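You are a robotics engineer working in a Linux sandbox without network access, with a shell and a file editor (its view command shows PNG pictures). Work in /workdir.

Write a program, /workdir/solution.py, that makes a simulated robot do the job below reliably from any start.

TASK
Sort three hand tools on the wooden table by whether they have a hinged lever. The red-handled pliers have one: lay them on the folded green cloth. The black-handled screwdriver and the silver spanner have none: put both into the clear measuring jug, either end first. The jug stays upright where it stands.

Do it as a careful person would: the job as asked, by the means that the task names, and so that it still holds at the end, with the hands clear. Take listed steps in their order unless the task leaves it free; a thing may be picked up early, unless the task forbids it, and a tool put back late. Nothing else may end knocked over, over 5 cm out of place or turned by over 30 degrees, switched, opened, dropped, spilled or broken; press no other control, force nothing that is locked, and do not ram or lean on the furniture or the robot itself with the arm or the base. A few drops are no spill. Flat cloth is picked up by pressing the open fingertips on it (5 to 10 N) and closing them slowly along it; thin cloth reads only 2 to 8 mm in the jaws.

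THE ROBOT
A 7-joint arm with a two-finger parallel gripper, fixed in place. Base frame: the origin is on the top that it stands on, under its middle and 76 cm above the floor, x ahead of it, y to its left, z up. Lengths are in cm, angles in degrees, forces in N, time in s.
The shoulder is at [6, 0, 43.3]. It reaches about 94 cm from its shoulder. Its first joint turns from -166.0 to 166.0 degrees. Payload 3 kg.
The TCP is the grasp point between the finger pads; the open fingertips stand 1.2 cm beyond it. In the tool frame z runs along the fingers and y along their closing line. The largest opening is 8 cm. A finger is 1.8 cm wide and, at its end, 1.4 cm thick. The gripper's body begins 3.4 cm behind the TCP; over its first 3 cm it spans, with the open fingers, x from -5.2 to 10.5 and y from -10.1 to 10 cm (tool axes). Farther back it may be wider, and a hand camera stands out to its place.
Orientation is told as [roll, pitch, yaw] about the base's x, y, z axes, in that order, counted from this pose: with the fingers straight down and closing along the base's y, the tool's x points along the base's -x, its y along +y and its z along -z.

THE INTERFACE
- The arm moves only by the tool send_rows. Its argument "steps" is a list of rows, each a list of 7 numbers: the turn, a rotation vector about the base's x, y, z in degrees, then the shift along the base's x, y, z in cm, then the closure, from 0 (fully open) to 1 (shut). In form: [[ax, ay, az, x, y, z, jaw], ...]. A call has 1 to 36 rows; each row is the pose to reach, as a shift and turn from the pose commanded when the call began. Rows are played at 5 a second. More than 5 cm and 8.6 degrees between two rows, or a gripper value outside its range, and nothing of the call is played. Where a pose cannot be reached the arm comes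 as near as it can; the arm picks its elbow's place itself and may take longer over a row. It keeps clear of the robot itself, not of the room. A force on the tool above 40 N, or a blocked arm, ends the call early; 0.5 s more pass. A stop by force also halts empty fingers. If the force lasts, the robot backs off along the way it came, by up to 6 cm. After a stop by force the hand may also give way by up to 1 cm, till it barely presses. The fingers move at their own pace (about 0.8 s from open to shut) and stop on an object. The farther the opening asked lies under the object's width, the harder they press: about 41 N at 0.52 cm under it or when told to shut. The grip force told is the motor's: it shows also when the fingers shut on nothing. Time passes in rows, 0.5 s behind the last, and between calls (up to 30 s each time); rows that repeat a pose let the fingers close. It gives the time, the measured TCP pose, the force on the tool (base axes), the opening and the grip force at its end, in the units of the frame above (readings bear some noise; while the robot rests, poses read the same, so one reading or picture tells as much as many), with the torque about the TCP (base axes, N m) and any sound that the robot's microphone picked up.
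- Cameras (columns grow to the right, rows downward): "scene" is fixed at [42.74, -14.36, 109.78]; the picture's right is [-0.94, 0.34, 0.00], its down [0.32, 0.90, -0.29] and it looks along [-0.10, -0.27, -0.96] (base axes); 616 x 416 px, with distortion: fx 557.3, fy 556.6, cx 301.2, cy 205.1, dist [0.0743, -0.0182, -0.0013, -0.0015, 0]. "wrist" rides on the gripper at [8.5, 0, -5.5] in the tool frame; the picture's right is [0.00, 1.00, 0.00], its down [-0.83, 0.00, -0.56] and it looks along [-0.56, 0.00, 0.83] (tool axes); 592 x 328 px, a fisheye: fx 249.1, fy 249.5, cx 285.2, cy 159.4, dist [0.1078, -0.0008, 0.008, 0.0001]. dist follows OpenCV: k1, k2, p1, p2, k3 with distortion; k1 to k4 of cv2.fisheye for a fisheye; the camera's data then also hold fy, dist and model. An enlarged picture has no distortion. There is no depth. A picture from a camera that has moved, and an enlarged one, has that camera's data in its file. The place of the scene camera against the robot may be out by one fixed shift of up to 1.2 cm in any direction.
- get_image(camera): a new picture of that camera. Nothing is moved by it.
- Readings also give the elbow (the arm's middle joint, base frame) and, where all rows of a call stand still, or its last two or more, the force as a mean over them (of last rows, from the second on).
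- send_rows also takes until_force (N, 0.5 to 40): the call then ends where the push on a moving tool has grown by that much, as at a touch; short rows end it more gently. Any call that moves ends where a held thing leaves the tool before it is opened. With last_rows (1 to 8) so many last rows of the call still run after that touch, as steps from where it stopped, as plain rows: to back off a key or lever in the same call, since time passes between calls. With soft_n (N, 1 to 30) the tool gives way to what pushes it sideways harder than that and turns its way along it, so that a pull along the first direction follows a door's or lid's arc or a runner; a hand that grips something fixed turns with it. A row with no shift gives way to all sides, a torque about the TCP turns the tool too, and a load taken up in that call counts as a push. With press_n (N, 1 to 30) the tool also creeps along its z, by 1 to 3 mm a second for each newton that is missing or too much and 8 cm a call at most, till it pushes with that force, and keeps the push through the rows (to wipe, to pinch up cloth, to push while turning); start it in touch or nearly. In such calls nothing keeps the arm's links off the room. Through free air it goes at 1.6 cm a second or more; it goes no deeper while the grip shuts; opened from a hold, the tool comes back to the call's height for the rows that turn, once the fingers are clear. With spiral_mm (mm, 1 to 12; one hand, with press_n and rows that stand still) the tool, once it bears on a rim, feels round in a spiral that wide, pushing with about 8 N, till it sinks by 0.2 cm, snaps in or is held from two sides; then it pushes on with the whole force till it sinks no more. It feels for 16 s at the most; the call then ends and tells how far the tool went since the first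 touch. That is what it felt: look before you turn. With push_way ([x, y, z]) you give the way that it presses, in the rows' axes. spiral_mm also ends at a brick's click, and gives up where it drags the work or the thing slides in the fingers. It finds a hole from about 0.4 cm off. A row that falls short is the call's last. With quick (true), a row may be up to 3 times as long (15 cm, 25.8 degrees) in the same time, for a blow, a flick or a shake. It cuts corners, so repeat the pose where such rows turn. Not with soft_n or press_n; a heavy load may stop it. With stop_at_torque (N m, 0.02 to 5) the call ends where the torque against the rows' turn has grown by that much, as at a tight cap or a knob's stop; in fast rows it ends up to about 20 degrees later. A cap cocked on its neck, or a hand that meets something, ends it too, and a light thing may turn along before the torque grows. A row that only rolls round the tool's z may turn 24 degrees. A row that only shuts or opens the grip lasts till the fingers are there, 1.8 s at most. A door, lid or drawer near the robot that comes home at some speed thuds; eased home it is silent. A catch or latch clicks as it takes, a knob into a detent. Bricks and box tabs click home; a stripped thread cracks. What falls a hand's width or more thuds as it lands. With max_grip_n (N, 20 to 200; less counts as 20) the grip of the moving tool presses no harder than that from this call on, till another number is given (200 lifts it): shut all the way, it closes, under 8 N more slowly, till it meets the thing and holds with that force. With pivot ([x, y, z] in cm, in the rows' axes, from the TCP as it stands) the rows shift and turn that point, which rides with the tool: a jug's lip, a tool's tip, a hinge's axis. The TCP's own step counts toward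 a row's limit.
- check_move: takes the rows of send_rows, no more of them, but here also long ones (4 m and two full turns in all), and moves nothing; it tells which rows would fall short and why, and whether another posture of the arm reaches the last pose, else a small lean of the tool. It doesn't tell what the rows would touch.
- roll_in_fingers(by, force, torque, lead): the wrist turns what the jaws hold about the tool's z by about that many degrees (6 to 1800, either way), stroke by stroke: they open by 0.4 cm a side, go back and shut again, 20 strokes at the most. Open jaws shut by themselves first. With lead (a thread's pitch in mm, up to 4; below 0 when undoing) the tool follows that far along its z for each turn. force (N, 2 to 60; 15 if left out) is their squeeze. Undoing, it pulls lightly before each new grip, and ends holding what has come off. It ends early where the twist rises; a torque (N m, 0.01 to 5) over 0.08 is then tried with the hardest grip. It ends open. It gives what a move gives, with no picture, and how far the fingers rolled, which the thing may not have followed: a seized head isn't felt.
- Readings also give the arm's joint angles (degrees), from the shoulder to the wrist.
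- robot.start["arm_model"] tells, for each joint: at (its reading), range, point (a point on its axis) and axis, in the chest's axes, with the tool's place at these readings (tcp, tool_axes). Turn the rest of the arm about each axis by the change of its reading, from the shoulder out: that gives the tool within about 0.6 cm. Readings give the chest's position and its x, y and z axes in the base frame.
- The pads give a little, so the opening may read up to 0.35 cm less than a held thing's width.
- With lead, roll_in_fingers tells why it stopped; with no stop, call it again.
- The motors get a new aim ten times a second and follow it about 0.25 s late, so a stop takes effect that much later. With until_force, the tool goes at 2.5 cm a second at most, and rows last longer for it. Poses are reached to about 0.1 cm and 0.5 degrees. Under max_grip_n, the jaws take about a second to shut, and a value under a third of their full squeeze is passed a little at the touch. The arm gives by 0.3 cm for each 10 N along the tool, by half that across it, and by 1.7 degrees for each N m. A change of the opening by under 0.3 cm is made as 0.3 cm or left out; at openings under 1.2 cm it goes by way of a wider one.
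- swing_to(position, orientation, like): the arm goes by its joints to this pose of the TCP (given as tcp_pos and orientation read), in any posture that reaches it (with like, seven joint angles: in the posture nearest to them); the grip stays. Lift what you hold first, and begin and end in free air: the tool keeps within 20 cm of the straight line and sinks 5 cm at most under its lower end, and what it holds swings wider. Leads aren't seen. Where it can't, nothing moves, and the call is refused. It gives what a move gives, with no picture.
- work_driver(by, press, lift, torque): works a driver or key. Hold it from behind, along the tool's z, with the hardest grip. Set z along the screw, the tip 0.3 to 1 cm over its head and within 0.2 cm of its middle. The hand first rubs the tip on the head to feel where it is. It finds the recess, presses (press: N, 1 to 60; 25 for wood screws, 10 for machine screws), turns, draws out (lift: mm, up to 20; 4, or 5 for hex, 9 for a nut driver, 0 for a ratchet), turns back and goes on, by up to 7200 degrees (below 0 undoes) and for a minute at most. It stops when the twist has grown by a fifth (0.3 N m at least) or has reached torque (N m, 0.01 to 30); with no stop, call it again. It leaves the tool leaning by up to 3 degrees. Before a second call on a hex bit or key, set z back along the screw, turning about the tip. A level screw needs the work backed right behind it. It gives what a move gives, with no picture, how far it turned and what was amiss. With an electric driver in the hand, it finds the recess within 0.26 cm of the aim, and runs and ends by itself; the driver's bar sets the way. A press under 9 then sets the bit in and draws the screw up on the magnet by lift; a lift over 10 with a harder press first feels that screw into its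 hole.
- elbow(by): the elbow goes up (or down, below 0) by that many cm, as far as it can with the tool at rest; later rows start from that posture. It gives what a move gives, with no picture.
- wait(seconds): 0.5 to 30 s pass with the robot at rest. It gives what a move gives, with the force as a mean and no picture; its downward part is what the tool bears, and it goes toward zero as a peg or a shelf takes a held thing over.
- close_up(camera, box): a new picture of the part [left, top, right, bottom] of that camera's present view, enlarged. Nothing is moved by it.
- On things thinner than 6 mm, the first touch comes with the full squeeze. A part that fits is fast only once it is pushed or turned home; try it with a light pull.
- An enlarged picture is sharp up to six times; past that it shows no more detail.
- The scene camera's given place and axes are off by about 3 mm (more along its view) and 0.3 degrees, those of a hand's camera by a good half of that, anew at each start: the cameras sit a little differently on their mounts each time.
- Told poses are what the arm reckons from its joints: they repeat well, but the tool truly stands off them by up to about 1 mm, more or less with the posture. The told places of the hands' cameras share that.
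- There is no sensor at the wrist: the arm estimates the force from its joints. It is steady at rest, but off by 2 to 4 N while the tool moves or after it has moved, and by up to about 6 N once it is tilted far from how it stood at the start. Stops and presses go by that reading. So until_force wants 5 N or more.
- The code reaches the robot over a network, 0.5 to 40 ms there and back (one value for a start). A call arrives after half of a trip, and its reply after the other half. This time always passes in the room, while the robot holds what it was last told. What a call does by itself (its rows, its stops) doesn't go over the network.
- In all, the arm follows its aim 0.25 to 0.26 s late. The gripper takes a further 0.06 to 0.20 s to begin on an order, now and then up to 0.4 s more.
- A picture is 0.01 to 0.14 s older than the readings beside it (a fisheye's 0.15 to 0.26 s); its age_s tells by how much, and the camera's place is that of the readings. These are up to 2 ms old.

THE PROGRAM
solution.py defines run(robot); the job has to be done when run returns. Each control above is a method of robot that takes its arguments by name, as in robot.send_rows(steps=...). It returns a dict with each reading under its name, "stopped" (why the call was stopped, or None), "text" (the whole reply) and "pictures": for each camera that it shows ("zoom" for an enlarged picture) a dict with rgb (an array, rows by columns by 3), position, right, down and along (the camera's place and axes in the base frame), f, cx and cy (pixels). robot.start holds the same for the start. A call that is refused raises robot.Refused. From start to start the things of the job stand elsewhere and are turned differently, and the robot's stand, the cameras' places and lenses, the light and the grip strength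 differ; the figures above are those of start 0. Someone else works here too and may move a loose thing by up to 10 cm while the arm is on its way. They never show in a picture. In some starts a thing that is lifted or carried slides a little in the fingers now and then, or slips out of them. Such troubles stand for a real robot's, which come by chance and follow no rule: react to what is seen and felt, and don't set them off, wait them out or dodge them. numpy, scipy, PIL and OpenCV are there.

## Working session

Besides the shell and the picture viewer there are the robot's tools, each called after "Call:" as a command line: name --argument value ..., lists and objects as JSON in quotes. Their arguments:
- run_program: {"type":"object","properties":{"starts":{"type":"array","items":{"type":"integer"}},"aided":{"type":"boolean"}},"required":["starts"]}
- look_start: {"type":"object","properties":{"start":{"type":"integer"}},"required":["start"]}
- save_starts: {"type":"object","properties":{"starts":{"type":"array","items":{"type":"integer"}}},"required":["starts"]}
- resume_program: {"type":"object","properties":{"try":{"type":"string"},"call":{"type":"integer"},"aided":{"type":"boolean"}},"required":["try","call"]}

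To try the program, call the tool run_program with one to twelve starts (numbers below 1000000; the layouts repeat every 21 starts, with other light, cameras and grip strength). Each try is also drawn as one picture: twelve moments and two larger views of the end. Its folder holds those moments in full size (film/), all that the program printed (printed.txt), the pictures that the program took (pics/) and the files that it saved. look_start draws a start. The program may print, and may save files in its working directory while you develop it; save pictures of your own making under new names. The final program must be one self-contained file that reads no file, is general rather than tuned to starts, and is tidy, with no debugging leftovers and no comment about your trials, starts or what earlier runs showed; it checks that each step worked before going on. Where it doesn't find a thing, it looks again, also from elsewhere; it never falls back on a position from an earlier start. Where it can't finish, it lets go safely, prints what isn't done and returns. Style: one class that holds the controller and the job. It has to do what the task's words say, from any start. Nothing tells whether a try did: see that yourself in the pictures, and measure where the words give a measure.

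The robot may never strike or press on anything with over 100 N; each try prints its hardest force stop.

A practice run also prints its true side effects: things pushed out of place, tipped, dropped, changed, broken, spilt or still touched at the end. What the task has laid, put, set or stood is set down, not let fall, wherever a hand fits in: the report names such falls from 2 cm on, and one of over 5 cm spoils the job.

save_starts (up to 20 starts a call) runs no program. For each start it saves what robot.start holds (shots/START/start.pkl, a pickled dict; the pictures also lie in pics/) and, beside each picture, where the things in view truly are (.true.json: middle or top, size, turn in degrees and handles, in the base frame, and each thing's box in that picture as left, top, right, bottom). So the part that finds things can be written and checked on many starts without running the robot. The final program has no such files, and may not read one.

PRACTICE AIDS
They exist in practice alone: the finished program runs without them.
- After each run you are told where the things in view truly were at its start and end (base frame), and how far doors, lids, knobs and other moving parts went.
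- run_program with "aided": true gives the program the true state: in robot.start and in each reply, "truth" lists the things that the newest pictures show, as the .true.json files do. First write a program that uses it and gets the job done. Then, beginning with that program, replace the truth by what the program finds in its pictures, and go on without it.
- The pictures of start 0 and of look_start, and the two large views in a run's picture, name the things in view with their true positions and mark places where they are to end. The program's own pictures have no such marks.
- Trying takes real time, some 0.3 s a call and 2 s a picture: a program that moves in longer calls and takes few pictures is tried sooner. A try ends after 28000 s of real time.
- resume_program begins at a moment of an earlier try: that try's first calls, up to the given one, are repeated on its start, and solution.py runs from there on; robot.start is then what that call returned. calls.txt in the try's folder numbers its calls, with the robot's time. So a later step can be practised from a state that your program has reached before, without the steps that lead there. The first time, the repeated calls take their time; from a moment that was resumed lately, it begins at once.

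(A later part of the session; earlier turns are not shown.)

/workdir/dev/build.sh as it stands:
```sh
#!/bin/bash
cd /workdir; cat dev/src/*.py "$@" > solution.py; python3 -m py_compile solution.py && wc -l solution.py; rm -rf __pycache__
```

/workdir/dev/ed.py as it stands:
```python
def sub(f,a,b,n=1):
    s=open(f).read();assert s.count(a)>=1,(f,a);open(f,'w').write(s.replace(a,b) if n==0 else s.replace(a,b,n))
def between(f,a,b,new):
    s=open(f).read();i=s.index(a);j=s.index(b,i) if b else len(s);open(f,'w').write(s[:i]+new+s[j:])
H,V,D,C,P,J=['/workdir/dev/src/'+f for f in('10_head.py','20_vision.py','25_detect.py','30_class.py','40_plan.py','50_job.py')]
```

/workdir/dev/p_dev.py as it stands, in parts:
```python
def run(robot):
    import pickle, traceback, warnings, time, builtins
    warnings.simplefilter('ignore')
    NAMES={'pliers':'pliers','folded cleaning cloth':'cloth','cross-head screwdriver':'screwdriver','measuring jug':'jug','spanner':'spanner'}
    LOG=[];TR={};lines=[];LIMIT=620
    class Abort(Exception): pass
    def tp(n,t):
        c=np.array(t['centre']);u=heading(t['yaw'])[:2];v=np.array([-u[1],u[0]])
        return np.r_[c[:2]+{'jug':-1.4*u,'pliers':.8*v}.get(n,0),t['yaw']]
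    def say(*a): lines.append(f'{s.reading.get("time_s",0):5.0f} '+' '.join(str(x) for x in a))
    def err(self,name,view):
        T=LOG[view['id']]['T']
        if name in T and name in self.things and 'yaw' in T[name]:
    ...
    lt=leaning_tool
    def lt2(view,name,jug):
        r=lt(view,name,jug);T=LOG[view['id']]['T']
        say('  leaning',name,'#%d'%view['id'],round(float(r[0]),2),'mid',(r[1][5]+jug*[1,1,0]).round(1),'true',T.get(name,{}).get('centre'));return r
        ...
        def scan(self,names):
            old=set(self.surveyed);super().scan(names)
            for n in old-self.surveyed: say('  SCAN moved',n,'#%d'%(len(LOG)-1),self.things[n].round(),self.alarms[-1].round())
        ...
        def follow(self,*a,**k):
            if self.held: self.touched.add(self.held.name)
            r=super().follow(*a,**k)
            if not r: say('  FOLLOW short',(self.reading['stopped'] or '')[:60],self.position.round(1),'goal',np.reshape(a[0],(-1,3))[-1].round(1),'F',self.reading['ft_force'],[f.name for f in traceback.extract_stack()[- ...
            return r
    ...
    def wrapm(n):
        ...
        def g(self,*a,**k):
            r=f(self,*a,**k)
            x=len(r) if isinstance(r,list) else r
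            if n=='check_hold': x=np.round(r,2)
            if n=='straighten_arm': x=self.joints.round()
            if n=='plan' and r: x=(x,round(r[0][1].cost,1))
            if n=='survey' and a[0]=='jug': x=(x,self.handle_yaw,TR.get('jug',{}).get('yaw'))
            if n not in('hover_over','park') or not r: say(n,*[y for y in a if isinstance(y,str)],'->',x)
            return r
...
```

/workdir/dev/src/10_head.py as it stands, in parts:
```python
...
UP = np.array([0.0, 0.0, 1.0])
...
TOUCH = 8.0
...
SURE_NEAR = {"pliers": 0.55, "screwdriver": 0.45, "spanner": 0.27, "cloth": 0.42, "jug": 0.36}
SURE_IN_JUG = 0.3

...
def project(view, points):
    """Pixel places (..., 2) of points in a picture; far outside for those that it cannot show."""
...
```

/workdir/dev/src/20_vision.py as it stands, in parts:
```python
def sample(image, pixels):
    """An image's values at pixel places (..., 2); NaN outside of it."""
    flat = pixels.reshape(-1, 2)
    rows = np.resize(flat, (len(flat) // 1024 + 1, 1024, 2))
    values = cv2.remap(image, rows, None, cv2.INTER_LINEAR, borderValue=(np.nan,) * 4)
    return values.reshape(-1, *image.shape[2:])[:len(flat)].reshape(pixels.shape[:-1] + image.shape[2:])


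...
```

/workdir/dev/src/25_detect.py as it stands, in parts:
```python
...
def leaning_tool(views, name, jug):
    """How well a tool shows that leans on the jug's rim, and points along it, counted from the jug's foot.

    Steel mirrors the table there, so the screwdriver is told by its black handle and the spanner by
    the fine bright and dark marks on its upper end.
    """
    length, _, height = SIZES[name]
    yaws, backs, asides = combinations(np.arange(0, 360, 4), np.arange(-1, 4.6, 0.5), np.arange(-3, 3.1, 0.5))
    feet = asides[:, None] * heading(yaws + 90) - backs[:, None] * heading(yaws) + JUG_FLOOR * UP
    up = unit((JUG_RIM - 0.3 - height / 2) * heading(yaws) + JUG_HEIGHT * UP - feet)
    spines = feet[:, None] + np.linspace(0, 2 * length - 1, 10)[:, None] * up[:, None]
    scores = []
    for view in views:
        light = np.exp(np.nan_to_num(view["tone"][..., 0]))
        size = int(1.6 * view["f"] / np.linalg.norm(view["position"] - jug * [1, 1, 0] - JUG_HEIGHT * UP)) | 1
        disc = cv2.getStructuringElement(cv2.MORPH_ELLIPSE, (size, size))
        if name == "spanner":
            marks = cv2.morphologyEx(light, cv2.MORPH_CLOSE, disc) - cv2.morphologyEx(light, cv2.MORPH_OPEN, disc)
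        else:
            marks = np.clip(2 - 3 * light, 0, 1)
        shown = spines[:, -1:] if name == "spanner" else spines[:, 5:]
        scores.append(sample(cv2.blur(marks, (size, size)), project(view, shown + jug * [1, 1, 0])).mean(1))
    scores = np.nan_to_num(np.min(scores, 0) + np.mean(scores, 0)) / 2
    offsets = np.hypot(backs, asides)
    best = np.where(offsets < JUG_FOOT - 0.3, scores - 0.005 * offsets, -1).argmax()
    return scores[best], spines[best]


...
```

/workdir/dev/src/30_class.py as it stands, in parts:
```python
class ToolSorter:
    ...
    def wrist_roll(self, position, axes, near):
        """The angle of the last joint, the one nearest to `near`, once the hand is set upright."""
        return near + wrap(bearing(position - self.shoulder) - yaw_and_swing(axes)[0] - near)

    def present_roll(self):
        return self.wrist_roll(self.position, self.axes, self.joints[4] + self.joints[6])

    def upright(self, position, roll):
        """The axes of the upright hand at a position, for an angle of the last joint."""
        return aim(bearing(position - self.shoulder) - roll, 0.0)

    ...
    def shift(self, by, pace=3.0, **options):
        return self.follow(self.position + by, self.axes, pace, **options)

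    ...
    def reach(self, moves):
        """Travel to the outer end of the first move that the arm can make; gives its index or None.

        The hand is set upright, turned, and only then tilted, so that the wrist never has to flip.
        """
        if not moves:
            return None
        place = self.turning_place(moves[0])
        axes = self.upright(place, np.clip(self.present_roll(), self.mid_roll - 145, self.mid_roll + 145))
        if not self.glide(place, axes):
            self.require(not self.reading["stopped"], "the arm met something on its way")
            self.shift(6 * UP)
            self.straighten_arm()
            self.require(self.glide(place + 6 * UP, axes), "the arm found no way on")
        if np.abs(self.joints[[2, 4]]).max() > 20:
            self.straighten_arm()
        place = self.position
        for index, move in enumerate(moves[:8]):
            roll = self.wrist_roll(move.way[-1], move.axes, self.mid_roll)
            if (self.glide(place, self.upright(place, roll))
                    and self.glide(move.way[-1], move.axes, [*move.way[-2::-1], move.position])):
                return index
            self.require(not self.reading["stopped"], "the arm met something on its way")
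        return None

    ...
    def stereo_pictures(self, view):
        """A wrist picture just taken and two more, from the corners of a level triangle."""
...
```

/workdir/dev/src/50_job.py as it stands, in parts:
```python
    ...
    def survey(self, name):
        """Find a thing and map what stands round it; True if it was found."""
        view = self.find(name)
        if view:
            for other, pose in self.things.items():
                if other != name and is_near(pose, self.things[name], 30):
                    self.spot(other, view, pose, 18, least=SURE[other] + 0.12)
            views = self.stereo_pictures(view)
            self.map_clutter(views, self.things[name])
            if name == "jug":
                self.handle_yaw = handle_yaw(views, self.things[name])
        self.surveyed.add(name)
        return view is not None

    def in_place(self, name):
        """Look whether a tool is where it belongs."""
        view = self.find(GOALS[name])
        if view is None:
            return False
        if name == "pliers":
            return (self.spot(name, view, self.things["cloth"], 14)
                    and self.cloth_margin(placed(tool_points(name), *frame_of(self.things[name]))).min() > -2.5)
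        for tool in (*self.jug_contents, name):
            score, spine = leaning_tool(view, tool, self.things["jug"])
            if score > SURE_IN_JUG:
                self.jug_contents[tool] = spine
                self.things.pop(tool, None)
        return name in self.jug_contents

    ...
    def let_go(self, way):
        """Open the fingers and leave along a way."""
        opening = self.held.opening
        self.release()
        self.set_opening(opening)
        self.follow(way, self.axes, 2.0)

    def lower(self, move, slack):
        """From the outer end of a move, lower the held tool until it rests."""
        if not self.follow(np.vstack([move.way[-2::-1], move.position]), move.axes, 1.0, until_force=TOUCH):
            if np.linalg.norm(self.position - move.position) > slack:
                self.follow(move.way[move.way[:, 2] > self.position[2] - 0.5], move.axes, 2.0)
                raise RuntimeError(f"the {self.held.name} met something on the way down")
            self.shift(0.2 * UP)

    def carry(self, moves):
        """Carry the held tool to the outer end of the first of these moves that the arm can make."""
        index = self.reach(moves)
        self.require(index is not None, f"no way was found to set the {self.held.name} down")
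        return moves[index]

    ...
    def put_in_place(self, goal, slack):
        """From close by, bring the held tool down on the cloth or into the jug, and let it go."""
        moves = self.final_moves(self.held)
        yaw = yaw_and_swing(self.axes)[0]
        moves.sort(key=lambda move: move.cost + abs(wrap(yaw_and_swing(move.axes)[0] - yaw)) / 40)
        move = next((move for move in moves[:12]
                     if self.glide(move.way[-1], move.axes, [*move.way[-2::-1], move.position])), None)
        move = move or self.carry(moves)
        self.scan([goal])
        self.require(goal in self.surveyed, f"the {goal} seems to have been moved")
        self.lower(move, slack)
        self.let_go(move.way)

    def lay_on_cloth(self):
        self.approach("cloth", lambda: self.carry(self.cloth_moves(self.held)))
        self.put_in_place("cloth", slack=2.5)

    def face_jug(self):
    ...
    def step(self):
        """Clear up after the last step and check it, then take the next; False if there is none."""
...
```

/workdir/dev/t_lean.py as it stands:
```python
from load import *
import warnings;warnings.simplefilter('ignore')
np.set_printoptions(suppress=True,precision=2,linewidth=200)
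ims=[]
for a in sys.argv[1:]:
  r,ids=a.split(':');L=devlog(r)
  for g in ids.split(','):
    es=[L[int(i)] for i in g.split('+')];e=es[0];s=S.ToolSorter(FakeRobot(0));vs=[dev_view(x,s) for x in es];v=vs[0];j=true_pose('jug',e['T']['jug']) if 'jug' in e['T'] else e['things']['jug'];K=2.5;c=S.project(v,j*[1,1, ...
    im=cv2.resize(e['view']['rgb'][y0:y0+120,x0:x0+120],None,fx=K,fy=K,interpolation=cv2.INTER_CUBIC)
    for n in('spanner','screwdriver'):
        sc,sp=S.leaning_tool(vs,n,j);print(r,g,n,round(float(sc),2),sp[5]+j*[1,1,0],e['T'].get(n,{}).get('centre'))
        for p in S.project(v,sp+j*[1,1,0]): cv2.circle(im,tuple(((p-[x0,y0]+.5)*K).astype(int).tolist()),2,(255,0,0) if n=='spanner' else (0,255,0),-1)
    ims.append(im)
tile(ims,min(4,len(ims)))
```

```bash
cd /workdir/dev; cat > /tmp/e.py <<'EOF'
import sys;sys.path.insert(0,'/workdir/dev')
from ed import *
sub(D,'''        light = np.exp(np.nan_to_num(view["tone"][..., 0]))
''','''        hidden = np.isnan(view["tone"][..., 0])
        light = np.exp(np.nan_to_num(view["tone"][..., 0]))
''')
sub(D,'''        shown = spines[:, -1:] if name == "spanner" else spines[:, 5:]
        scores.append(sample(cv2.blur(marks, (size, size)), project(view, shown + jug * [1, 1, 0])).mean(1))
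    scores = np.nan_to_num(np.min(scores, 0) + np.mean(scores, 0)) / 2
''','''        marks = np.where(hidden, np.nan, cv2.blur(marks, (size, size)))
        telling = spines[:, -1:] if name == "spanner" else spines[:, 5:]
        scores.append(sample(marks, project(view, telling + jug * [1, 1, 0])).mean(1))
    # What lies on the table behind the rim shows at one place of it in a single view only.
    scores = np.ma.median(np.ma.masked_invalid(scores), 0).filled(0.0)
''')
sub(H,'SURE_IN_JUG = 0.3','SURE_IN_JUG = {"screwdriver": 0.55, "spanner": 0.15}')
sub(J,'''        for tool in (*self.jug_contents, name):
            score, spine = leaning_tool(view, tool, self.things["jug"])
            if score > SURE_IN_JUG:''','''        views = self.stereo_pictures(view)
        for tool in (*self.jug_contents, name):
            score, spine = leaning_tool(views, tool, self.things["jug"])
            if score > SURE_IN_JUG[tool]:''')
sub(C,'''        axes = self.upright(place, np.clip(self.present_roll(), self.mid_roll - 145, self.mid_roll + 145))
''','''        roll_limits = self.mid_roll - 138, self.mid_roll + 138
        axes = self.upright(place, np.clip(self.present_roll(), *roll_limits))
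''')
sub(C,'''            roll = self.wrist_roll(move.way[-1], move.axes, self.mid_roll)
            if (self.glide''','''            roll = np.clip(self.wrist_roll(move.way[-1], move.axes, self.mid_roll), *roll_limits)
            if (self.glide''')
between(J,'    def lower(self','    def carry(','''    def back_out(self, move, trouble):
        """Leave again by what is left of a move's way, and end the step."""
        self.follow(move.way[move.way[:, 2] > self.position[2] - 0.5], move.axes, 2.0)
        raise RuntimeError(trouble)

    def lower(self, move, slack):
        """From the outer end of a move, lower the held tool until it rests."""
        if not self.follow(np.vstack([move.way[-2::-1], move.position]), move.axes, 1.0, until_force=TOUCH):
            if np.linalg.norm(self.position - move.position) > slack:
                self.back_out(move, f"the {self.held.name} met something on the way down")
            self.shift(0.2 * UP)

''')
sub(J,'''        self.lower(move, slack)
        self.let_go(move.way)

    def lay_on_cloth''','''        self.lower(move, slack)
        self.scan([goal])
        if goal not in self.surveyed:
            self.back_out(move, f"the {goal} seems to have been moved")
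        self.let_go(move.way)

    def lay_on_cloth''')
sub('/workdir/dev/p_dev.py','''    def lt2(view,name,jug):
        r=lt(view,name,jug);T''','''    def lt2(views,name,jug):
        view=views[0];r=lt(views,name,jug);T''')
sub('/workdir/dev/p_dev.py','LIMIT=620','LIMIT=850')
sub('/workdir/dev/p_dev.py','(x,round(r[0][1].cost,1))','(x,round(float(r[0][1].cost),1))')
EOF
python3 /tmp/e.py; python3 t_lean.py 019_start0:2+3+4,41,46 019_start9:2+3+4,40 019_start13:2+3+4 | cut -c1-60; cd ..; dev/build.sh dev/p_dev.py
```

```text
019_start0 2+3+4 spanner 0.11 [ 49.47 -58.32   9.07] [59.8, 
019_start0 2+3+4 screwdriver 0.0 [ 55.79 -57.27   9.92] [42.
019_start0 41 spanner 0.28 [ 52.17 -60.8    9.06] [52.0, -60
019_start0 41 screwdriver 0.04 [ 52.02 -60.02   9.92] [42.9,
019_start0 46 spanner 0.39 [ 52.09 -59.79   8.69] [52.0, -60
019_start0 46 screwdriver 0.95 [ 53.61 -59.21   9.47] [54.0,
019_start9 2+3+4 spanner 0.08 [96.66  5.8   8.99] [80.8, -7.
019_start9 2+3+4 screwdriver 0.0 [100.59   2.6    9.92] [53.
019_start9 40 spanner 0.23 [94.12  2.77  9.07] [94.2, 2.6, 8
019_start9 40 screwdriver 0.03 [94.81  2.58  9.92] [53.5, 15
019_start13 2+3+4 spanner 0.1 [56.61 59.29  8.9 ] [62.4, 41.
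019_start13 2+3+4 screwdriver 0.0 [56.85 59.21  9.92] [29.9,
1586 solution.py
```

Call:
run_program --starts '[13,15,11,20]' --aided true

```text
start 13: the program ran to its end; ended at 387 s after 275 calls; force stops 0; side effects: none; picture: runs/021_start13/film.png
truly, at the start (base frame, cm): pliers middle [40.0, 40.2, 0.8], turned -61.0 degrees; folded cleaning cloth middle [25.6, 19.9, 1.0], turned 107.0 degrees; cross-head screwdriver middle [29.9, 62.1, 1.4], turned 98.0 degrees; measuring jug middle [58.5, 57.3, 7.3], turned -139.0 degrees; spanner middle [62.4, 41.7, 0.4], turned 61.0 degrees
truly, at the end (base frame, cm): pliers middle [25.1, 20.7, 2.8], turned -117.0 degrees; folded cleaning cloth middle [25.6, 19.9, 1.0], turned 107.0 degrees; cross-head screwdriver middle [59.7, 58.6, 8.5], turned -85.0 degrees; measuring jug middle [58.5, 57.3, 7.3], turned -139.0 degrees; spanner middle [62.2, 60.6, 8.5], turned -136.0 degrees; ball bearing middle [46.8, 68.5, 0.8], turned 45.0 degrees; yellow parts tray middle [48.1, 72.1, 1.1], turned 45.0 degrees; ball bearing middle [47.0, 73.8, 0.8], turned 45.0 degrees; ball bearing middle [51.6, 73.7, 0.8], turned 45.0 degrees
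truly, parts that move: track link turns from 0 (shut) to 50 (open) degrees: -0 at the start, -0 to -0 on the way, -0 at the end; track link turns from 0 (shut) to 50 (open) degrees: -0 at the start, -0 to -0 on the way, -0 at the end; track link turns from 0 (shut) to 50 (open) degrees: -0 at the start, -0 to -0 on the way, -0 at the end; track link turns from 0 (shut) to 50 (open) degrees: -0 at the start, -0 to -0 on the way, -0 at the end; track link turns from 0 (shut) to 50 (open) degrees: 0 at the start, 0 to 0 on the way, 0 at the end; track link turns from 0 (shut) to 50 (open) degrees: -0 at the start, -0 to -0 on the way, -0 at the end; track link turns from 0 (shut) to 50 (open) degrees: 0 at the start, 0 to 0 on the way, 0 at the end; track link turns from 0 (shut) to 50 (open) degrees: 0 at the start, 0 to 0 on the way, 0 at the end
  387 end ['pliers', 'screwdriver', 'spanner'] real 362

start 15: the program ran to its end; ended at 779 s after 603 calls; force stops 1, the hardest at 40 N; side effects: none; picture: runs/021_start15/film.png
truly, at the start (base frame, cm): pliers middle [34.5, 47.7, 0.8], turned 118.0 degrees; folded cleaning cloth middle [18.8, 14.0, 1.0], turned -140.0 degrees; cross-head screwdriver middle [20.4, 82.5, 1.4], turned -56.0 degrees; measuring jug middle [58.3, 71.1, 7.3], turned 49.0 degrees; spanner middle [62.6, 50.3, 0.4], turned 41.0 degrees; right hood latch middle [-16.7, 68.2, 34.6], turned to 0.0 degrees (shut 90.0, open 0.0); left hood latch middle [-32.2, 52.6, 34.6], turned to 0.0 degrees (shut 90.0, open 0.0); pump grille middle [-20.1, 56.0, 15.6], turned 45.0 degrees; filter basket lid middle [2.3, 80.4, 16.5], turned to 10.8 degrees (shut 0.0, open 120.0); pump seal screw middle [-14.0, 50.1, 10.6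], turned to 0.0 degrees (shut 0.0, open 720.0); cleaner hood middle [-27.2, 63.3, 23.8], turned to 80.0 degrees (shut 0.0, open 100.0); hood safety button middle [-17.0, 68.5, 15.1], slid to -0.0 (shut 0.0, open 0.3); pump impeller middle [-20.1, 56.0, 13.8], turned to 0.0 degrees (shut 0.0, open 360.0); front right wheel middle [-4.8, 66.2, 7.5], turned to -0.0 degrees (shut 0.0, open 360.0); track link middle [6.6, 53.6, 1.4], turned to 0.0 degrees (shut 0.0, open 50.0); track link middle [2.8, 52.4, 1.4], turned to -0.0 degrees (shut 0.0, open 50.0)
truly, at the end (base frame, cm): pliers middle [20.1, 11.5, 2.8], turned 9.0 degrees; folded cleaning cloth middle [18.8, 14.0, 1.0], turned -140.0 degrees; cross-head screwdriver middle [57.2, 69.7, 8.5], turned 123.0 degrees; measuring jug middle [58.2, 71.1, 7.3], turned 49.0 degrees; spanner middle [49.6, 62.6, 0.4], turned -95.0 degrees
truly, parts that move: right hood latch turns from 90 (shut) to 0 (open) degrees: 0 at the start, 0 to 0 on the way, 0 at the end; left hood latch turns from 90 (shut) to 0 (open) degrees: 0 at the start, 0 to 0 on the way, 0 at the end; filter basket lid turns from 0 (shut) to 120 (open) degrees: 10.8 at the start, 10.8 to 10.8 on the way, 10.8 at the end; pump seal screw turns from 0 (shut) to 720 (open) degrees: 0 at the start, 0 to 0 on the way, 0 at the end; cleaner hood turns from 0 (shut) to 100 (open) degrees: 80 at the start, 80 to 80 on the way, 80 at the end; hood safety button slides from 0 (shut) to 3 (open) mm: -0 at the start, -0 to -0 on the way, -0 at the end; pump impeller turns from 0 (shut) to 360 (open) degrees: 0 at the start, 0 to 0 on the way, 0 at the end; front right wheel turns from 0 (shut) to 360 (open) degrees: -0 at the start, -0 to -0 on the way, -0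 at the end
187 Starting this step afresh: the spanner slipped out of the fingers.
223 Starting this step afresh: the fingers did not get the spanner.
320 Starting this step afresh: the spanner slipped out of the fingers.
348 Starting this step afresh: the screwdriver did not show where it was seen before.
779 Not done: the screwdriver could not be brought to the jug.
  779 end ['pliers', 'spanner'] real 757

start 11: the program ran to its end; ended at 453 s after 333 calls; force stops 0; side effects: screwdriver is still touched; picture: runs/021_start11/film.png
truly, at the start (base frame, cm): pliers middle [66.3, 19.1, 0.8], turned -71.0 degrees; folded cleaning cloth middle [28.6, -2.7, 1.0], turned 68.0 degrees; cross-head screwdriver middle [78.2, 31.2, 1.4], turned -87.0 degrees; measuring jug middle [99.2, -0.8, 7.3], turned -24.0 degrees; spanner middle [77.0, -2.0, 0.4], turned -158.0 degrees; track link middle [41.0, 24.2, 1.4], turned to 0.0 degrees (shut 0.0, open 50.0); track link middle [40.8, 20.8, 1.4], turned to -0.0 degrees (shut 0.0, open 50.0); track link middle [39.4, 27.9, 1.4], turned to 0.0 degrees (shut 0.0, open 50.0); track link middle [37.9, 26.1, 1.4], turned to 0.0 degrees (shut 0.0, open 50.0); track link middle [37.7, 18.7, 1.4], turned to -0.0 degrees (shut 0.0, open 50.0); track link middle [42.7, 29.9, 1.4], turned to 0.0 degrees (shut 0.0, open 50.0); right hood latch middle [36.4, 60.0, 34.6], turned to 0.0 degrees (shut 90.0, open 0.0); bagged ball bearing middle [49.0, 26.6, 0.5], turned 20.0 degrees; track link middle [35.2, 27.6, 1.4], turned to 0.0 degrees (shut 0.0, open 50.0); track link middle [42.5, 33.2, 1.4], turned to 0.0 degrees (shut 0.0, open 50.0); track link middle [33.8, 26.3, 1.4], turned to 0.0 degrees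 (shut 0.0, open 50.0)
truly, at the end (base frame, cm): pliers middle [27.9, -2.8, 2.8], turned -67.0 degrees; folded cleaning cloth middle [28.6, -2.6, 1.0], turned 68.0 degrees; cross-head screwdriver middle [64.7, 14.9, 1.4], turned -121.0 degrees; measuring jug middle [99.2, -0.8, 7.3], turned -24.0 degrees; spanner middle [96.0, -1.9, 8.5], turned 36.0 degrees; bagged ball bearing middle [51.6, 26.6, 0.5], turned 39.0 degrees; bagged ball bearing middle [49.0, 26.6, 0.5], turned 20.0 degrees; zip bag of bearings middle [50.9, 30.1, 0.4]; ball bearing middle [86.5, 20.4, 0.8], turned 0.0 degrees; bagged ball bearing middle [49.9, 29.0, 0.5], turned 0.0 degrees; yellow parts tray middle [90.0, 22.0, 1.1], turned 0.0 degrees; ball bearing middle [90.4, 24.0, 0.8], turned 0.0 degrees; track link middle [40.8, 20.8, 1.4], turned to -0.0 degrees (shut 0.0, open 50.0); track link middle [41.0, 24.2, 1.4], turned to 0.0 degrees (shut 0.0, open 50.0); ball bearing middle [93.6, 20.6, 0.8], turned 0.0 degrees; track link middle [42.5, 33.2, 1.4], turned to 0.0 degrees (shut 0.0, open 50.0)
truly, parts that move: track link turns from 0 (shut) to 50 (open) degrees: 0 at the start, 0 to 0 on the way, 0 at the end; track link turns from 0 (shut) to 50 (open) degrees: -0 at the start, -0 to -0 on the way, -0 at the end; track link turns from 0 (shut) to 50 (open) degrees: 0 at the start, 0 to 0 on the way, 0 at the end; track link turns from 0 (shut) to 50 (open) degrees: 0 at the start, 0 to 0 on the way, 0 at the end; track link turns from 0 (shut) to 50 (open) degrees: -0 at the start, -0 to -0 on the way, -0 at the end; track link turns from 0 (shut) to 50 (open) degrees: 0 at the start, 0 to 0 on the way, 0 at the end; right hood latch turns from 90 (shut) to 0 (open) degrees: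 0 at the start, 0 to 0 on the way, 0 at the end; track link turns from 0 (shut) to 50 (open) degrees: 0 at the start, 0 to 0 on the way, 0 at the end
176 Starting this step afresh: the spanner slipped out of the fingers.
214 Starting this step afresh: the spanner slipped out of the fingers.
~~~~~~~~^^^^^^^^^^^^^^
  File "solution.py", line 1296, in take
    gap = self.set_opening(0.0)
  File "solution.py", line 1551, in set_opening
    g=super().set_opening(o);say('  open',round(o,1),'gap',g,self.position.round(1),'tilt',round(np.degrees(np.arccos(-self.axes[2,2]))),'q',self.joints.round());return g
                                                                                           ~~~~~^^^^^^^^^^^^^^^^^^^^^^^^^^^^^^^^^^^^^^^^
ValueError: cannot convert float NaN to integer

  453 end ['pliers', 'spanner'] real 416

start 20: the program ran to its end; ended at 649 s after 477 calls; force stops 0; side effects: none; picture: runs/021_start20/film.png
truly, at the start (base frame, cm): pliers middle [86.1, -24.6, 0.8], turned -93.0 degrees; folded cleaning cloth middle [67.1, -52.1, 1.0], turned -178.0 degrees; cross-head screwdriver middle [44.0, -27.3, 1.4], turned 12.0 degrees; measuring jug middle [71.4, 24.4, 7.3], turned 13.0 degrees; spanner middle [65.1, 3.1, 0.4], turned -87.0 degrees; filter basket catch middle [19.1, -22.8, 16.1], turned to 0.0 degrees (shut 90.0, open 0.0); filter basket lid middle [19.8, -31.6, 16.5], turned to 10.8 degrees (shut 0.0, open 120.0); ball bearing middle [54.6, -3.5, 0.8], turned 90.0 degrees; ball bearing middle [51.0, 0.4, 0.8], turned 90.0 degrees; yellow parts tray middle [53.0, 0.0, 1.1], turned 90.0 degrees; spare wheel middle [41.5, 1.5, 0.9], turned 90.0 degrees
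truly, at the end (base frame, cm): pliers middle [86.8, -24.7, 0.8], turned -99.0 degrees; folded cleaning cloth middle [67.1, -52.1, 1.0], turned -178.0 degrees; cross-head screwdriver middle [70.4, 23.8, 8.5], turned 111.0 degrees; measuring jug middle [71.5, 24.3, 7.3], turned 13.0 degrees; spanner middle [72.7, 25.4, 8.6], turned -146.0 degrees
truly, parts that move: filter basket catch turns from 90 (shut) to 0 (open) degrees: 0 at the start, 0 to 0 on the way, 0 at the end; filter basket lid turns from 0 (shut) to 120 (open) degrees: 10.8 at the start, 10.8 to 10.8 on the way, 10.8 at the end; track link turns from 0 (shut) to 50 (open) degrees: -0 at the start, -0 to -0 on the way, -0 at the end; track link turns from 0 (shut) to 50 (open) degrees: -0 at the start, -0 to -0 on the way, -0 at the end; track link turns from 0 (shut) to 50 (open) degrees: -0 at the start, -0 to -0 on the way, -0 at the end; track link turns from 0 (shut) to 50 (open) degrees: -0 at the start, -0 to -0 on the way, -0 at the end; track link turns from 0 (shut) to 50 (open) degrees: 0 at the start, 0 to 0 on the way, 0 at the end; track link turns from 0 (shut) to 50 (open) degrees: -0 at the start, -0 to -0 on the way, -0 at the end
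161 Starting this step afresh: the fingers did not get the spanner.
218 Starting this step afresh: the jug seems to have been moved.
302 Starting this step afresh: the jug seems to have been moved.
563 Starting this step afresh: the fingers did not get the pliers.
600 Starting this step afresh: the fingers did not get the pliers.
650 Not done: the pliers could not be brought to the cloth.
  650 end ['screwdriver', 'spanner'] real 608
```

```bash
cd /workdir; sed -i 's/np.arccos(-self.axes\[2,2\])/np.arccos(min(1,-self.axes[2,2]))/' dev/p_dev.py; cut -c1-190 runs/021_start15/dev.txt | sed -n 8,125p
```

```text
   60 survey screwdriver -> True
   70   spot spanner #11 True 0.85 [ 0.47 -0.2  -1.38]
   76 survey spanner -> True
   85   spot pliers #14 True 0.93 [ 0.16 -0.32  0.28]
   92 survey pliers -> True
   92 plan pliers flat -> (6, 0.8)
  103   confirm pliers #17 True 0.92 0.91 [ 0.18 -0.25  0.23]
  110   open 0.0 gap 4.79 [33.6 48.1  1.6] tilt 35 q [ 73.  57.  -7.  97. -26.  53. -30.]
  124   inhand pliers #18 [-0.3  0.1 -0.1] gap 4.75
  124 check_hold -> [0.86 0.   0.   0.  ]
  124   confirm cloth #18 True 0.51 0.29 [ 0.17  0.48 -0.91]
  126   inhand pliers #19 [-0.3  0.  -0.1] gap 4.75
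  134   FOLLOW short stopped in row 20: the force on the tool changed by as much  [20.8 12.4  3.8] goal [20.5 12.5  3.7] F [2.0, -1.2, -0.2] ['lay_on_cloth', 'put_in_place', 'lower']
  135   inhand pliers #20 [-0.3  0.1 -0.1] gap 4.75
  135   release pliers [20.2 12.4  8.9] z 4.0
  138   open 7.5 gap 7.46 [20.8 12.4  4. ] tilt 35 q [ 35.  33.   2. 158.  38.  25. -12.]
  150   spot cloth #21 True 0.58 [-0.06  0.08 -0.47]
  150   spot pliers #21 True 0.76 [ 0.42  0.04 -0.35]
  150 in_place pliers -> True
  150 plan spanner upright -> (4, 1.8)
  164   confirm spanner #23 True 0.69 0.7 [ 0.1  -0.13 -0.59]
  172   open 0.0 gap 1.83 [57.  45.3  1.5] tilt 31 q [  44.   64.   -3.  101.   -6.  -16. -171.]
  187   open 0.0 gap 0.0 [52.3 56.  25.1] tilt 10 q [ 64.  42. -19.  88.  28.  48. -66.]
  187   release spanner [ 53.   51.2 -82. ] z 25.1
  187 PRINT Starting this step afresh: the spanner slipped out of the fingers.
  190 straighten_arm -> [ 74.  24. -28.  95.  12.  64. -55.]
  196   spot spanner #25 True 0.84 [-0.05  0.22 -1.67]
  202 survey spanner -> True
  202 plan spanner upright -> 0
  202 plan spanner flat -> (6, 0.3)
  207 straighten_arm -> [ 77.  16. -24. 105.   7.  61. -86.]
  213   confirm spanner #28 True 0.8 0.77 [-0.02  0.07 -1.51]
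  218   open 0.0 gap 2.85 [50.8 54.1  1.2] tilt 0 q [ 62.  68. -14.  77.  22.  38. -85.]
  220   open 3.8 gap 3.85 [50.8 54.1  1.2] tilt 0 q [ 62.  68. -14.  77.  22.  38. -85.]
  223 PRINT Starting this step afresh: the fingers did not get the spanner.
  227 straighten_arm -> [ 75.  23. -23.  95.  10.  64. -79.]
  232   spot spanner #30 True 0.87 [-0.01  0.11 -1.31]
  238 survey spanner -> True
  238 plan spanner upright -> 0
  238 plan spanner flat -> (4, 0.5)
  243 straighten_arm -> [ 76.  23. -24.  95.  10.  64. -88.]
  248   confirm spanner #33 True 0.89 0.79 [-0.04 -0.01 -1.76]
  256   open 0.0 gap 1.26 [50.8 54.2  1.4] tilt 18 q [  54.   66.   -6.   79.   41.   36. -106.]
  262 straighten_arm -> [ 68.  44. -13. 108.  18.  30. -85.]
  270   release spanner [ 40.  50. -30.] z 1.4
  272   open 3.8 gap 3.74 [40.3 49.8  1.4] tilt 18 q [  46.   55.    8.  102.   25.   28. -122.]
  274 lay_on_table -> None
  284   spot spanner #35 True 0.92 [ 0.15  0.19 -0.41]
  290 survey spanner -> True
  290 plan spanner upright -> (6, 0.1)
  300   confirm spanner #38 True 0.84 0.86 [ 0.04  0.1  -0.31]
  308   open 0.0 gap 1.83 [33.5 53.9  1.5] tilt 37 q [ 84.  60. -15.  96. -36.  41. -45.]
  320   open 0.0 gap 0.0 [52.4 57.2 27.9] tilt 12 q [ 45.  39.   5.  87.   8.  46. -57.]
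  320   release spanner [ 53.2  53.5 -79. ] z 27.9
  320 PRINT Starting this step afresh: the spanner slipped out of the fingers.
  330   spot jug #39 True 0.6 [-0.    0.45  0.  ]
  335   leaning spanner #39 0.25 mid [54.3 68.1  9.1] true [49.6, 62.6, 0.4]
  335 in_place spanner -> True
  335 plan screwdriver upright -> 0
  335 plan screwdriver flat -> 0
  335 plan screwdriver slide -> (10, 1.1)
  348   confirm screwdriver #43 False 0.73 0.73 [-1.72  0.23 -0.03]
  348 PRINT Starting this step afresh: the screwdriver did not show where it was seen before.
  348 plan screwdriver upright -> 0
  348 plan screwdriver flat -> 0
  348 plan screwdriver slide -> (6, 1.4)
  357   confirm screwdriver #45 True 0.74 0.74 [-1.61  0.21 -0.03]
  364   open 0.0 gap 0.51 [23.9 77.7  1.5] tilt 18 q [ 68.  85.  14.  45.   1.  39. -57.]
  372   release screwdriver [ 28.2  69.2 -56. ] z 1.5
  374   open 3.2 gap 3.1 [32.4 63.   1.5] tilt 18 q [ 50.  64.  17.  91.   3.  19. -70.]
  377 slide -> None
  385   spot screwdriver #47 True 0.87 [-0.02  0.21 -0.3 ]
  391 survey screwdriver -> True
  391 plan screwdriver upright -> 0
  391 plan screwdriver flat -> (6, 0.0)
  396 straighten_arm -> [ 62.  22.  21.  95.  -9.  64. -76.]
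  402   confirm screwdriver #50 True 0.83 0.73 [-0.24  0.2   0.29]
  410   open 0.0 gap 3.03 [26.8 71.5  1.3] tilt 0 q [ 68.  76.  10.  59. -13.  46. -46.]
  421   release screwdriver [ 35.  55. -60.] z 1.3
  423   open 5.7 gap 5.73 [33.  58.5  1.3] tilt 0 q [ 58.  59.   7.  95. -13.  27. -47.]
  426 lay_on_table -> None
  434   spot screwdriver #52 True 0.89 [-0.01  0.32 -0.35]
  440 survey screwdriver -> True
  440 plan screwdriver upright -> (4, 0.2)
  450   confirm screwdriver #55 True 0.92 0.92 [-0.09  0.2  -0.55]
  457   open 0.0 gap 3.06 [31.4 61.5  1.6] tilt 37 q [ 74.  79.   1.  51. -28.  79. -34.]
  472   inhand screwdriver #56 [ 0.3 -0.2  0. ] gap 3.06
  472 check_hold -> [0.57 0.   0.   0.  ]
  472   confirm jug #56 True 0.6 0.34 [-0.02  0.17  0.  ]
  475   inhand screwdriver #57 [ 0.2 -0.2  0.1] gap 3.06
  483   inhand screwdriver #58 [ 0.3 -0.1  0.1] gap 3.06
  483   release screwdriver [ 58.5  72.9 -37.3] z 17.4
  485   open 5.7 gap 5.65 [57.  72.2 17.4] tilt 53 q [ 73.  80. -36.  51. -19.  15.  71.]
  501   spot jug #59 False 0.52 [0.04 0.09 0.  ]
  501 hover_over -> False
  501 hover_over -> False
  521 hover_over -> False
  532   spot jug #63 False 0.49 [0.04 0.09 0.  ]
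  540   spot jug #64 True 0.63 [ 0.2  -0.23  0.  ]
  548   spot jug #65 False 0.54 [ 0.2  -0.23  0.  ]
  556   spot jug #66 True 0.57 [ 2.83 24.87  0.  ]
  564   spot jug #67 True 0.68 [ 0.15 -0.06  0.  ]
  572   spot jug #68 False 0.53 [ 0.15 -0.06  0.  ]
  584   spot jug #69 False 0.44 [ 0.15 -0.06  0.  ]
  591   spot jug #70 False 0.45 [ 0.15 -0.06  0.  ]
  599   spot jug #71 False 0.38 [ 0.15 -0.06  0.  ]
  599 in_place screwdriver -> False
  610   spot screwdriver #73 False 0.39 [   1.97   -2.83 -160.29]
  642   spot screwdriver #77 False 0.28 [   1.97   -2.83 -160.29]
  650   spot screwdriver #78 False 0.41 [   1.97   -2.83 -160.29]
  659   spot screwdriver #79 False 0.33 [   1.97   -2.83 -160.29]
  668   spot screwdriver #80 False 0.42 [   1.97   -2.83 -160.29]
  676   spot screwdriver #81 False 0.44 [   1.97   -2.83 -160.29]
  680 straighten_arm -> [ 70.   8. -26. 114.   4.  58. -30.]
  684   spot screwdriver #82 False 0.28 [   1.97   -2.83 -160.29]
  684 survey screwdriver -> False
  688 straighten_arm -> [ 66.  15. -23. 106.   7.  60. -32.]
  696   spot jug #85 True 0.57 [0.1  0.25 0.  ]
```

```bash
cd /workdir; grep -n "FOLLOW\|GLIDE" runs/021_start15/dev.txt | cut -c1-220; grep -n -i "force\|stop" runs/021_start15/calls.txt | head -5; cd dev; cat t_show.py; python3 t_lean.py 021_start15:39,40,41,59,63,65,66,69 | cut -c1-70 | grep spanner
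```

```text
1:    8   GLIDE failed [ 72.   4.   8. 109.  -1.  67.  91.] to [16. 57. 46.] ['hover_over', 'travel_to_best', 'reach'] would fall short: row 23, 24, 25, 26, 27, 28, 29, 30 (row 23: the arm would meet the robot's body; sh
2:    8   GLIDE failed [ 72.   4.   8. 109.  -1.  67.  91.] to [16. 57. 46.] ['hover_over', 'travel_to_best', 'reach'] would fall short: row 20, 21, 22, 23, 24, 25, 26, 27, 28, 29, 30 (row 20: the arm would meet the robo
20:  134   FOLLOW short stopped in row 20: the force on the tool changed by as much  [20.8 12.4  3.8] goal [20.5 12.5  3.7] F [2.0, -1.2, -0.2] ['lay_on_cloth', 'put_in_place', 'lower']
from load import *
ims=[]
for a in sys.argv[1:]:
    r,ids=a.split(':');L=devlog(r)
    for k in map(int,ids.split(',')):
        e=L[k];im=e['view']['rgb'].copy();s=S.ToolSorter(FakeRobot(0));v=s.prepared(dev_view(e,s),'jug')
        m=np.isnan(v['tone'][...,0]).astype(np.uint8);cv2.drawContours(im,cv2.findContours(m,cv2.RETR_LIST,cv2.CHAIN_APPROX_NONE)[0],-1,(255,0,255),1)
        if e['held']:
            p,R=e['pose'];h=e['held'];draw(im,e['view'],h[0],p+R@h[1],R@h[2],(0,255,0))
        for n,q in e['things'].items():
            if n!='jug': draw(im,e['view'],n,*S.frame_of(q),(255,255,0))
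            else:
                for r_,z in((5,0),(5.95,14.5)):
                    for p in S.project(e['view'],q*[1,1,0]+r_*S.heading(np.arange(0,360,6))+z*S.UP): cv2.circle(im,(int(p[0]),int(p[1])),0,(255,255,0),-1)
        cv2.putText(im,f'{r} #{k}',(4,14),0,.5,(255,255,0));ims.append(im)
tile(ims,min(3,len(ims)))
021_start15 39 spanner 0.26 [55.83 70.04  8.23] [49.6, 62.6, 0.4]
021_start15 40 spanner 0.48 [54.73 68.36  8.89] [49.6, 62.6, 0.4]
021_start15 41 spanner 0.11 [54.61 68.57  8.9 ] [49.6, 62.6, 0.4]
021_start15 59 spanner 0.29 [58.06 68.7   8.23] [49.6, 62.6, 0.4]
021_start15 63 spanner 0.46 [55.18 67.71  8.9 ] [49.6, 62.6, 0.4]
021_start15 65 spanner 0.29 [56.03 70.04  8.11] [49.6, 62.6, 0.4]
021_start15 66 spanner 0.0 [60.41 70.04  8.9 ] [49.6, 62.6, 0.4]
021_start15 69 spanner 0.0 [60.41 70.04  8.9 ] [49.6, 62.6, 0.4]
```

View /workdir/dev/v.png

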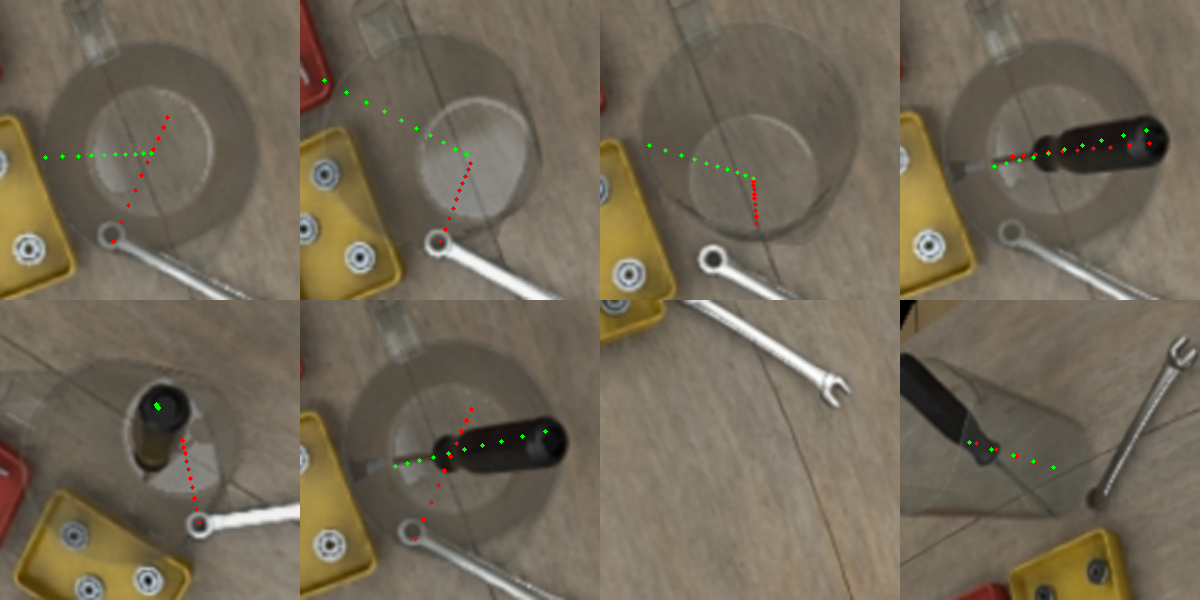

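```bash
cd /workdir; cut -c1-170 runs/021_start20/dev.txt | grep -v "straighten\|survey\|inhand" | sed -n 6,95p; awk '$2>211 && $2<221' runs/021_start15/calls.txt
```

```text
   88 plan pliers flat -> 0
   88 plan pliers flat -> 0
   88 plan spanner upright -> 0
   88 plan spanner flat -> (6, 0.3)
   99   confirm spanner #17 True 0.44 0.46 [-0.   -0.1  -1.05]
  106   open 0.0 gap 1.26 [65.   2.8  1.2] tilt 0 q [ -4.  54.   6. 108. -15.  19. -79.]
  118   release spanner [  70.   -5. -120.] z 1.2
  121   open 3.8 gap 3.77 [69.8 -5.3  1.2] tilt 0 q [ -8.  58.   3.  96.  -6.  26. -61.]
  123 lay_on_table -> None
  132   spot spanner #19 True 0.88 [-0.03 -0.02 -0.23]
  139 plan pliers flat -> 0
  139 plan pliers flat -> 0
  139 plan spanner upright -> (4, 0.0)
  149   confirm spanner #22 True 0.83 0.81 [-0.03 -0.18 -1.05]
  156   open 0.0 gap 0.0 [73.8  1.5  1.5] tilt 37 q [ 10.  80.  -4.  50. -25.  76. -39.]
  159   open 4.7 gap 4.66 [73.8  1.5  1.5] tilt 37 q [ 10.  80.  -4.  49. -25.  77. -39.]
  161 PRINT Starting this step afresh: the fingers did not get the spanner.
  161   TRUTH moved spanner [70.1, -5.2, 0.4] -119.0 -> [68.4, -12.7, 0.4] -119.0
  170   spot spanner #24 True 0.87 [ 0.03 -0.19 -0.7 ]
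  178   spot spanner #25 True 0.85 [ 0.16 -0.07 -0.4 ]
  184 plan pliers flat -> 0
  184 plan pliers flat -> 0
  184 plan spanner upright -> (4, 0.3)
  194   confirm spanner #28 True 0.86 0.85 [ 0.09 -0.14 -0.71]
  202   open 0.0 gap 1.81 [72.  -6.1  1.5] tilt 43 q [  8.  78.  -7.  57. -29.  75. -40.]
  215   confirm jug #29 True 0.57 0.34 [ 0.04 -0.43  0.  ]
  218   SCAN moved jug #30 [70. 24.  0.] [56. 38.  0.  0.]
  218 PRINT Starting this step afresh: the jug seems to have been moved.
  232   release spanner [  65.  -10. -120.] z 1.5
  235   open 4.7 gap 4.62 [68.8 -3.4  1.5] tilt 43 q [  9.  70.  -4.  71. -31.  70. -34.]
  237 lay_on_table -> None
  245   spot jug #32 True 0.8 [-0.05 -0.22  0.  ]
  261   spot spanner #35 True 0.88 [ 0.16 -0.05 -0.98]
  267 plan pliers flat -> 0
  267 plan pliers flat -> 0
  267 plan spanner upright -> (6, 0.1)
  278   confirm spanner #38 True 0.82 0.84 [ 0.08 -0.14 -1.35]
  285   open 0.0 gap 1.81 [68.8 -3.4  1.5] tilt 37 q [  9.  67.  -6.  76. -27.  63. -36.]
  298   confirm jug #39 True 0.54 0.31 [ 0.09 -0.46  0.  ]
  302   SCAN moved jug #40 [70. 24.  0.] [55. 32.  0.  0.]
  302 PRINT Starting this step afresh: the jug seems to have been moved.
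  316   release spanner [  65.  -10. -120.] z 1.5
  318   open 4.7 gap 4.62 [68.8 -3.4  1.5] tilt 37 q [  7.  67.  -3.  76. -30.  64. -35.]
  320 lay_on_table -> None
  329   spot jug #42 True 0.8 [-0.06 -0.23  0.  ]
  344   spot spanner #45 True 0.88 [ 0.06 -0.07 -0.4 ]
  350 plan pliers flat -> 0
  350 plan pliers flat -> 0
  350 plan spanner upright -> (6, 0.1)
  361   confirm spanner #48 True 0.83 0.85 [ 0.04 -0.17 -1.08]
  368   open 0.0 gap 1.81 [68.7 -3.5  1.5] tilt 37 q [  9.  67.  -6.  76. -28.  63. -36.]
  381   confirm jug #49 True 0.55 0.32 [ 0.04 -0.46  0.  ]
  393   release spanner [ 70.1  24.  149.2] z 16.6
  395   open 4.7 gap 4.62 [71.  22.8 16.6] tilt 53 q [ -14.   69.   36.   66.   13.   78. -122.]
  409   spot jug #52 True 0.77 [-0.05 -0.2   0.  ]
  415   leaning spanner #52 0.47 mid [72.8 25.2  8.8] true [72.7, 25.5, 8.6]
  415 in_place spanner -> True
  415 plan pliers flat -> 0
  415 plan pliers flat -> 0
  415 plan screwdriver upright -> 0
  415 plan screwdriver flat -> (4, 1.0)
  425   confirm screwdriver #56 True 0.86 0.54 [ 0.14  0.11 -0.3 ]
  432   open 0.0 gap 3.07 [ 40.2 -28.    1.6] tilt 35 q [ -9.  50. -21. 121.  -8.  40. -31.]
  450   release screwdriver [ 60. -25. -90.] z 1.6
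  453   open 5.7 gap 5.66 [ 60.  -21.    1.6] tilt 35 q [-22.  58.  -8.  94.  47.  57.  26.]
  455 lay_on_table -> None
  466   spot screwdriver #58 True 0.89 [-0.09  0.   -0.04]
  473 plan pliers flat -> 0
  473 plan pliers flat -> 0
  473 plan screwdriver upright -> (12, 0.5)
  484   confirm screwdriver #61 True 0.89 0.89 [0.02 0.   0.43]
  492   open 0.0 gap 3.07 [ 59.8 -17.3   1.6] tilt 37 q [ 17.  58. -29. 113. -45.  18. -47.]
  505 check_hold -> [0.67 0.   0.   0.  ]
  505   confirm jug #62 True 0.57 0.36 [-0.14 -0.18  0.  ]
  518   release screwdriver [68.9 25.7 95.4] z 17.3
  520   open 5.7 gap 5.74 [69.1 23.4 17.3] tilt 59 q [ -21.   54.   36.   97.   44.   48. -126.]
  533   spot jug #65 True 0.7 [-0.02 -0.25  0.  ]
  539   leaning spanner #65 0.48 mid [72.8 25.4  8.9] true [72.7, 25.4, 8.6]
  539   leaning screwdriver #65 0.95 mid [70.7 22.9  9. ] true [70.4, 23.8, 8.5]
  539 in_place screwdriver -> True
  539 plan pliers flat -> 0
  539 plan pliers flat -> 0
  539 plan pliers slide -> (10, 2.2)
  551   confirm pliers #69 True 0.9 0.6 [ 0.13 -0.05 -0.02]
  558   open 0.0 gap 0.0 [ 85.1 -17.7   2.2] tilt 16 q [-17.  84.   8.  46.  -7.  34. -99.]
  560   open 3.8 gap 3.81 [ 85.1 -17.7   2.2] tilt 16 q [ -17.   85.    8.   46.   -7.   34. -100.]
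  563 PRINT Starting this step afresh: the fingers did not get the pliers.
  563   TRUTH moved pliers [86.1, -24.6, 0.8] -93.0 -> [86.5, -24.7, 0.8] -96.0
  572   spot pliers #71 True 0.92 [ 0.1  -0.02 -1.14]
  578 plan pliers flat -> 0
154 211.9 s send_rows
155 212.9 s wait
156 212.9 s get_image
157 215.0 s send_rows
158 217.7 s send_rows
159 218.5 s send_rows
160 220.4 s send_rows
```

```bash
cd /workdir; tail -12 runs/021_start20/dev.txt | cut -c1-170; cd dev; python3 t_show.py 021_start20:30,40,69,29 021_start15:28,24
```

```text
  615 plan pliers flat -> 0
  615 plan pliers flat -> 0
  615 plan pliers slide -> 0
  624   spot cloth #80 True 0.79 [-0.04  0.12 -0.87]
  631 survey cloth -> True
  640   spot pliers #83 True 0.92 [ 0.08  0.17 -0.77]
  646 survey pliers -> True
  646 plan pliers flat -> 0
  646 plan pliers flat -> 0
  646 plan pliers slide -> 0
  650 PRINT Not done: the pliers could not be brought to the cloth.
  650 end ['screwdriver', 'spanner']
```

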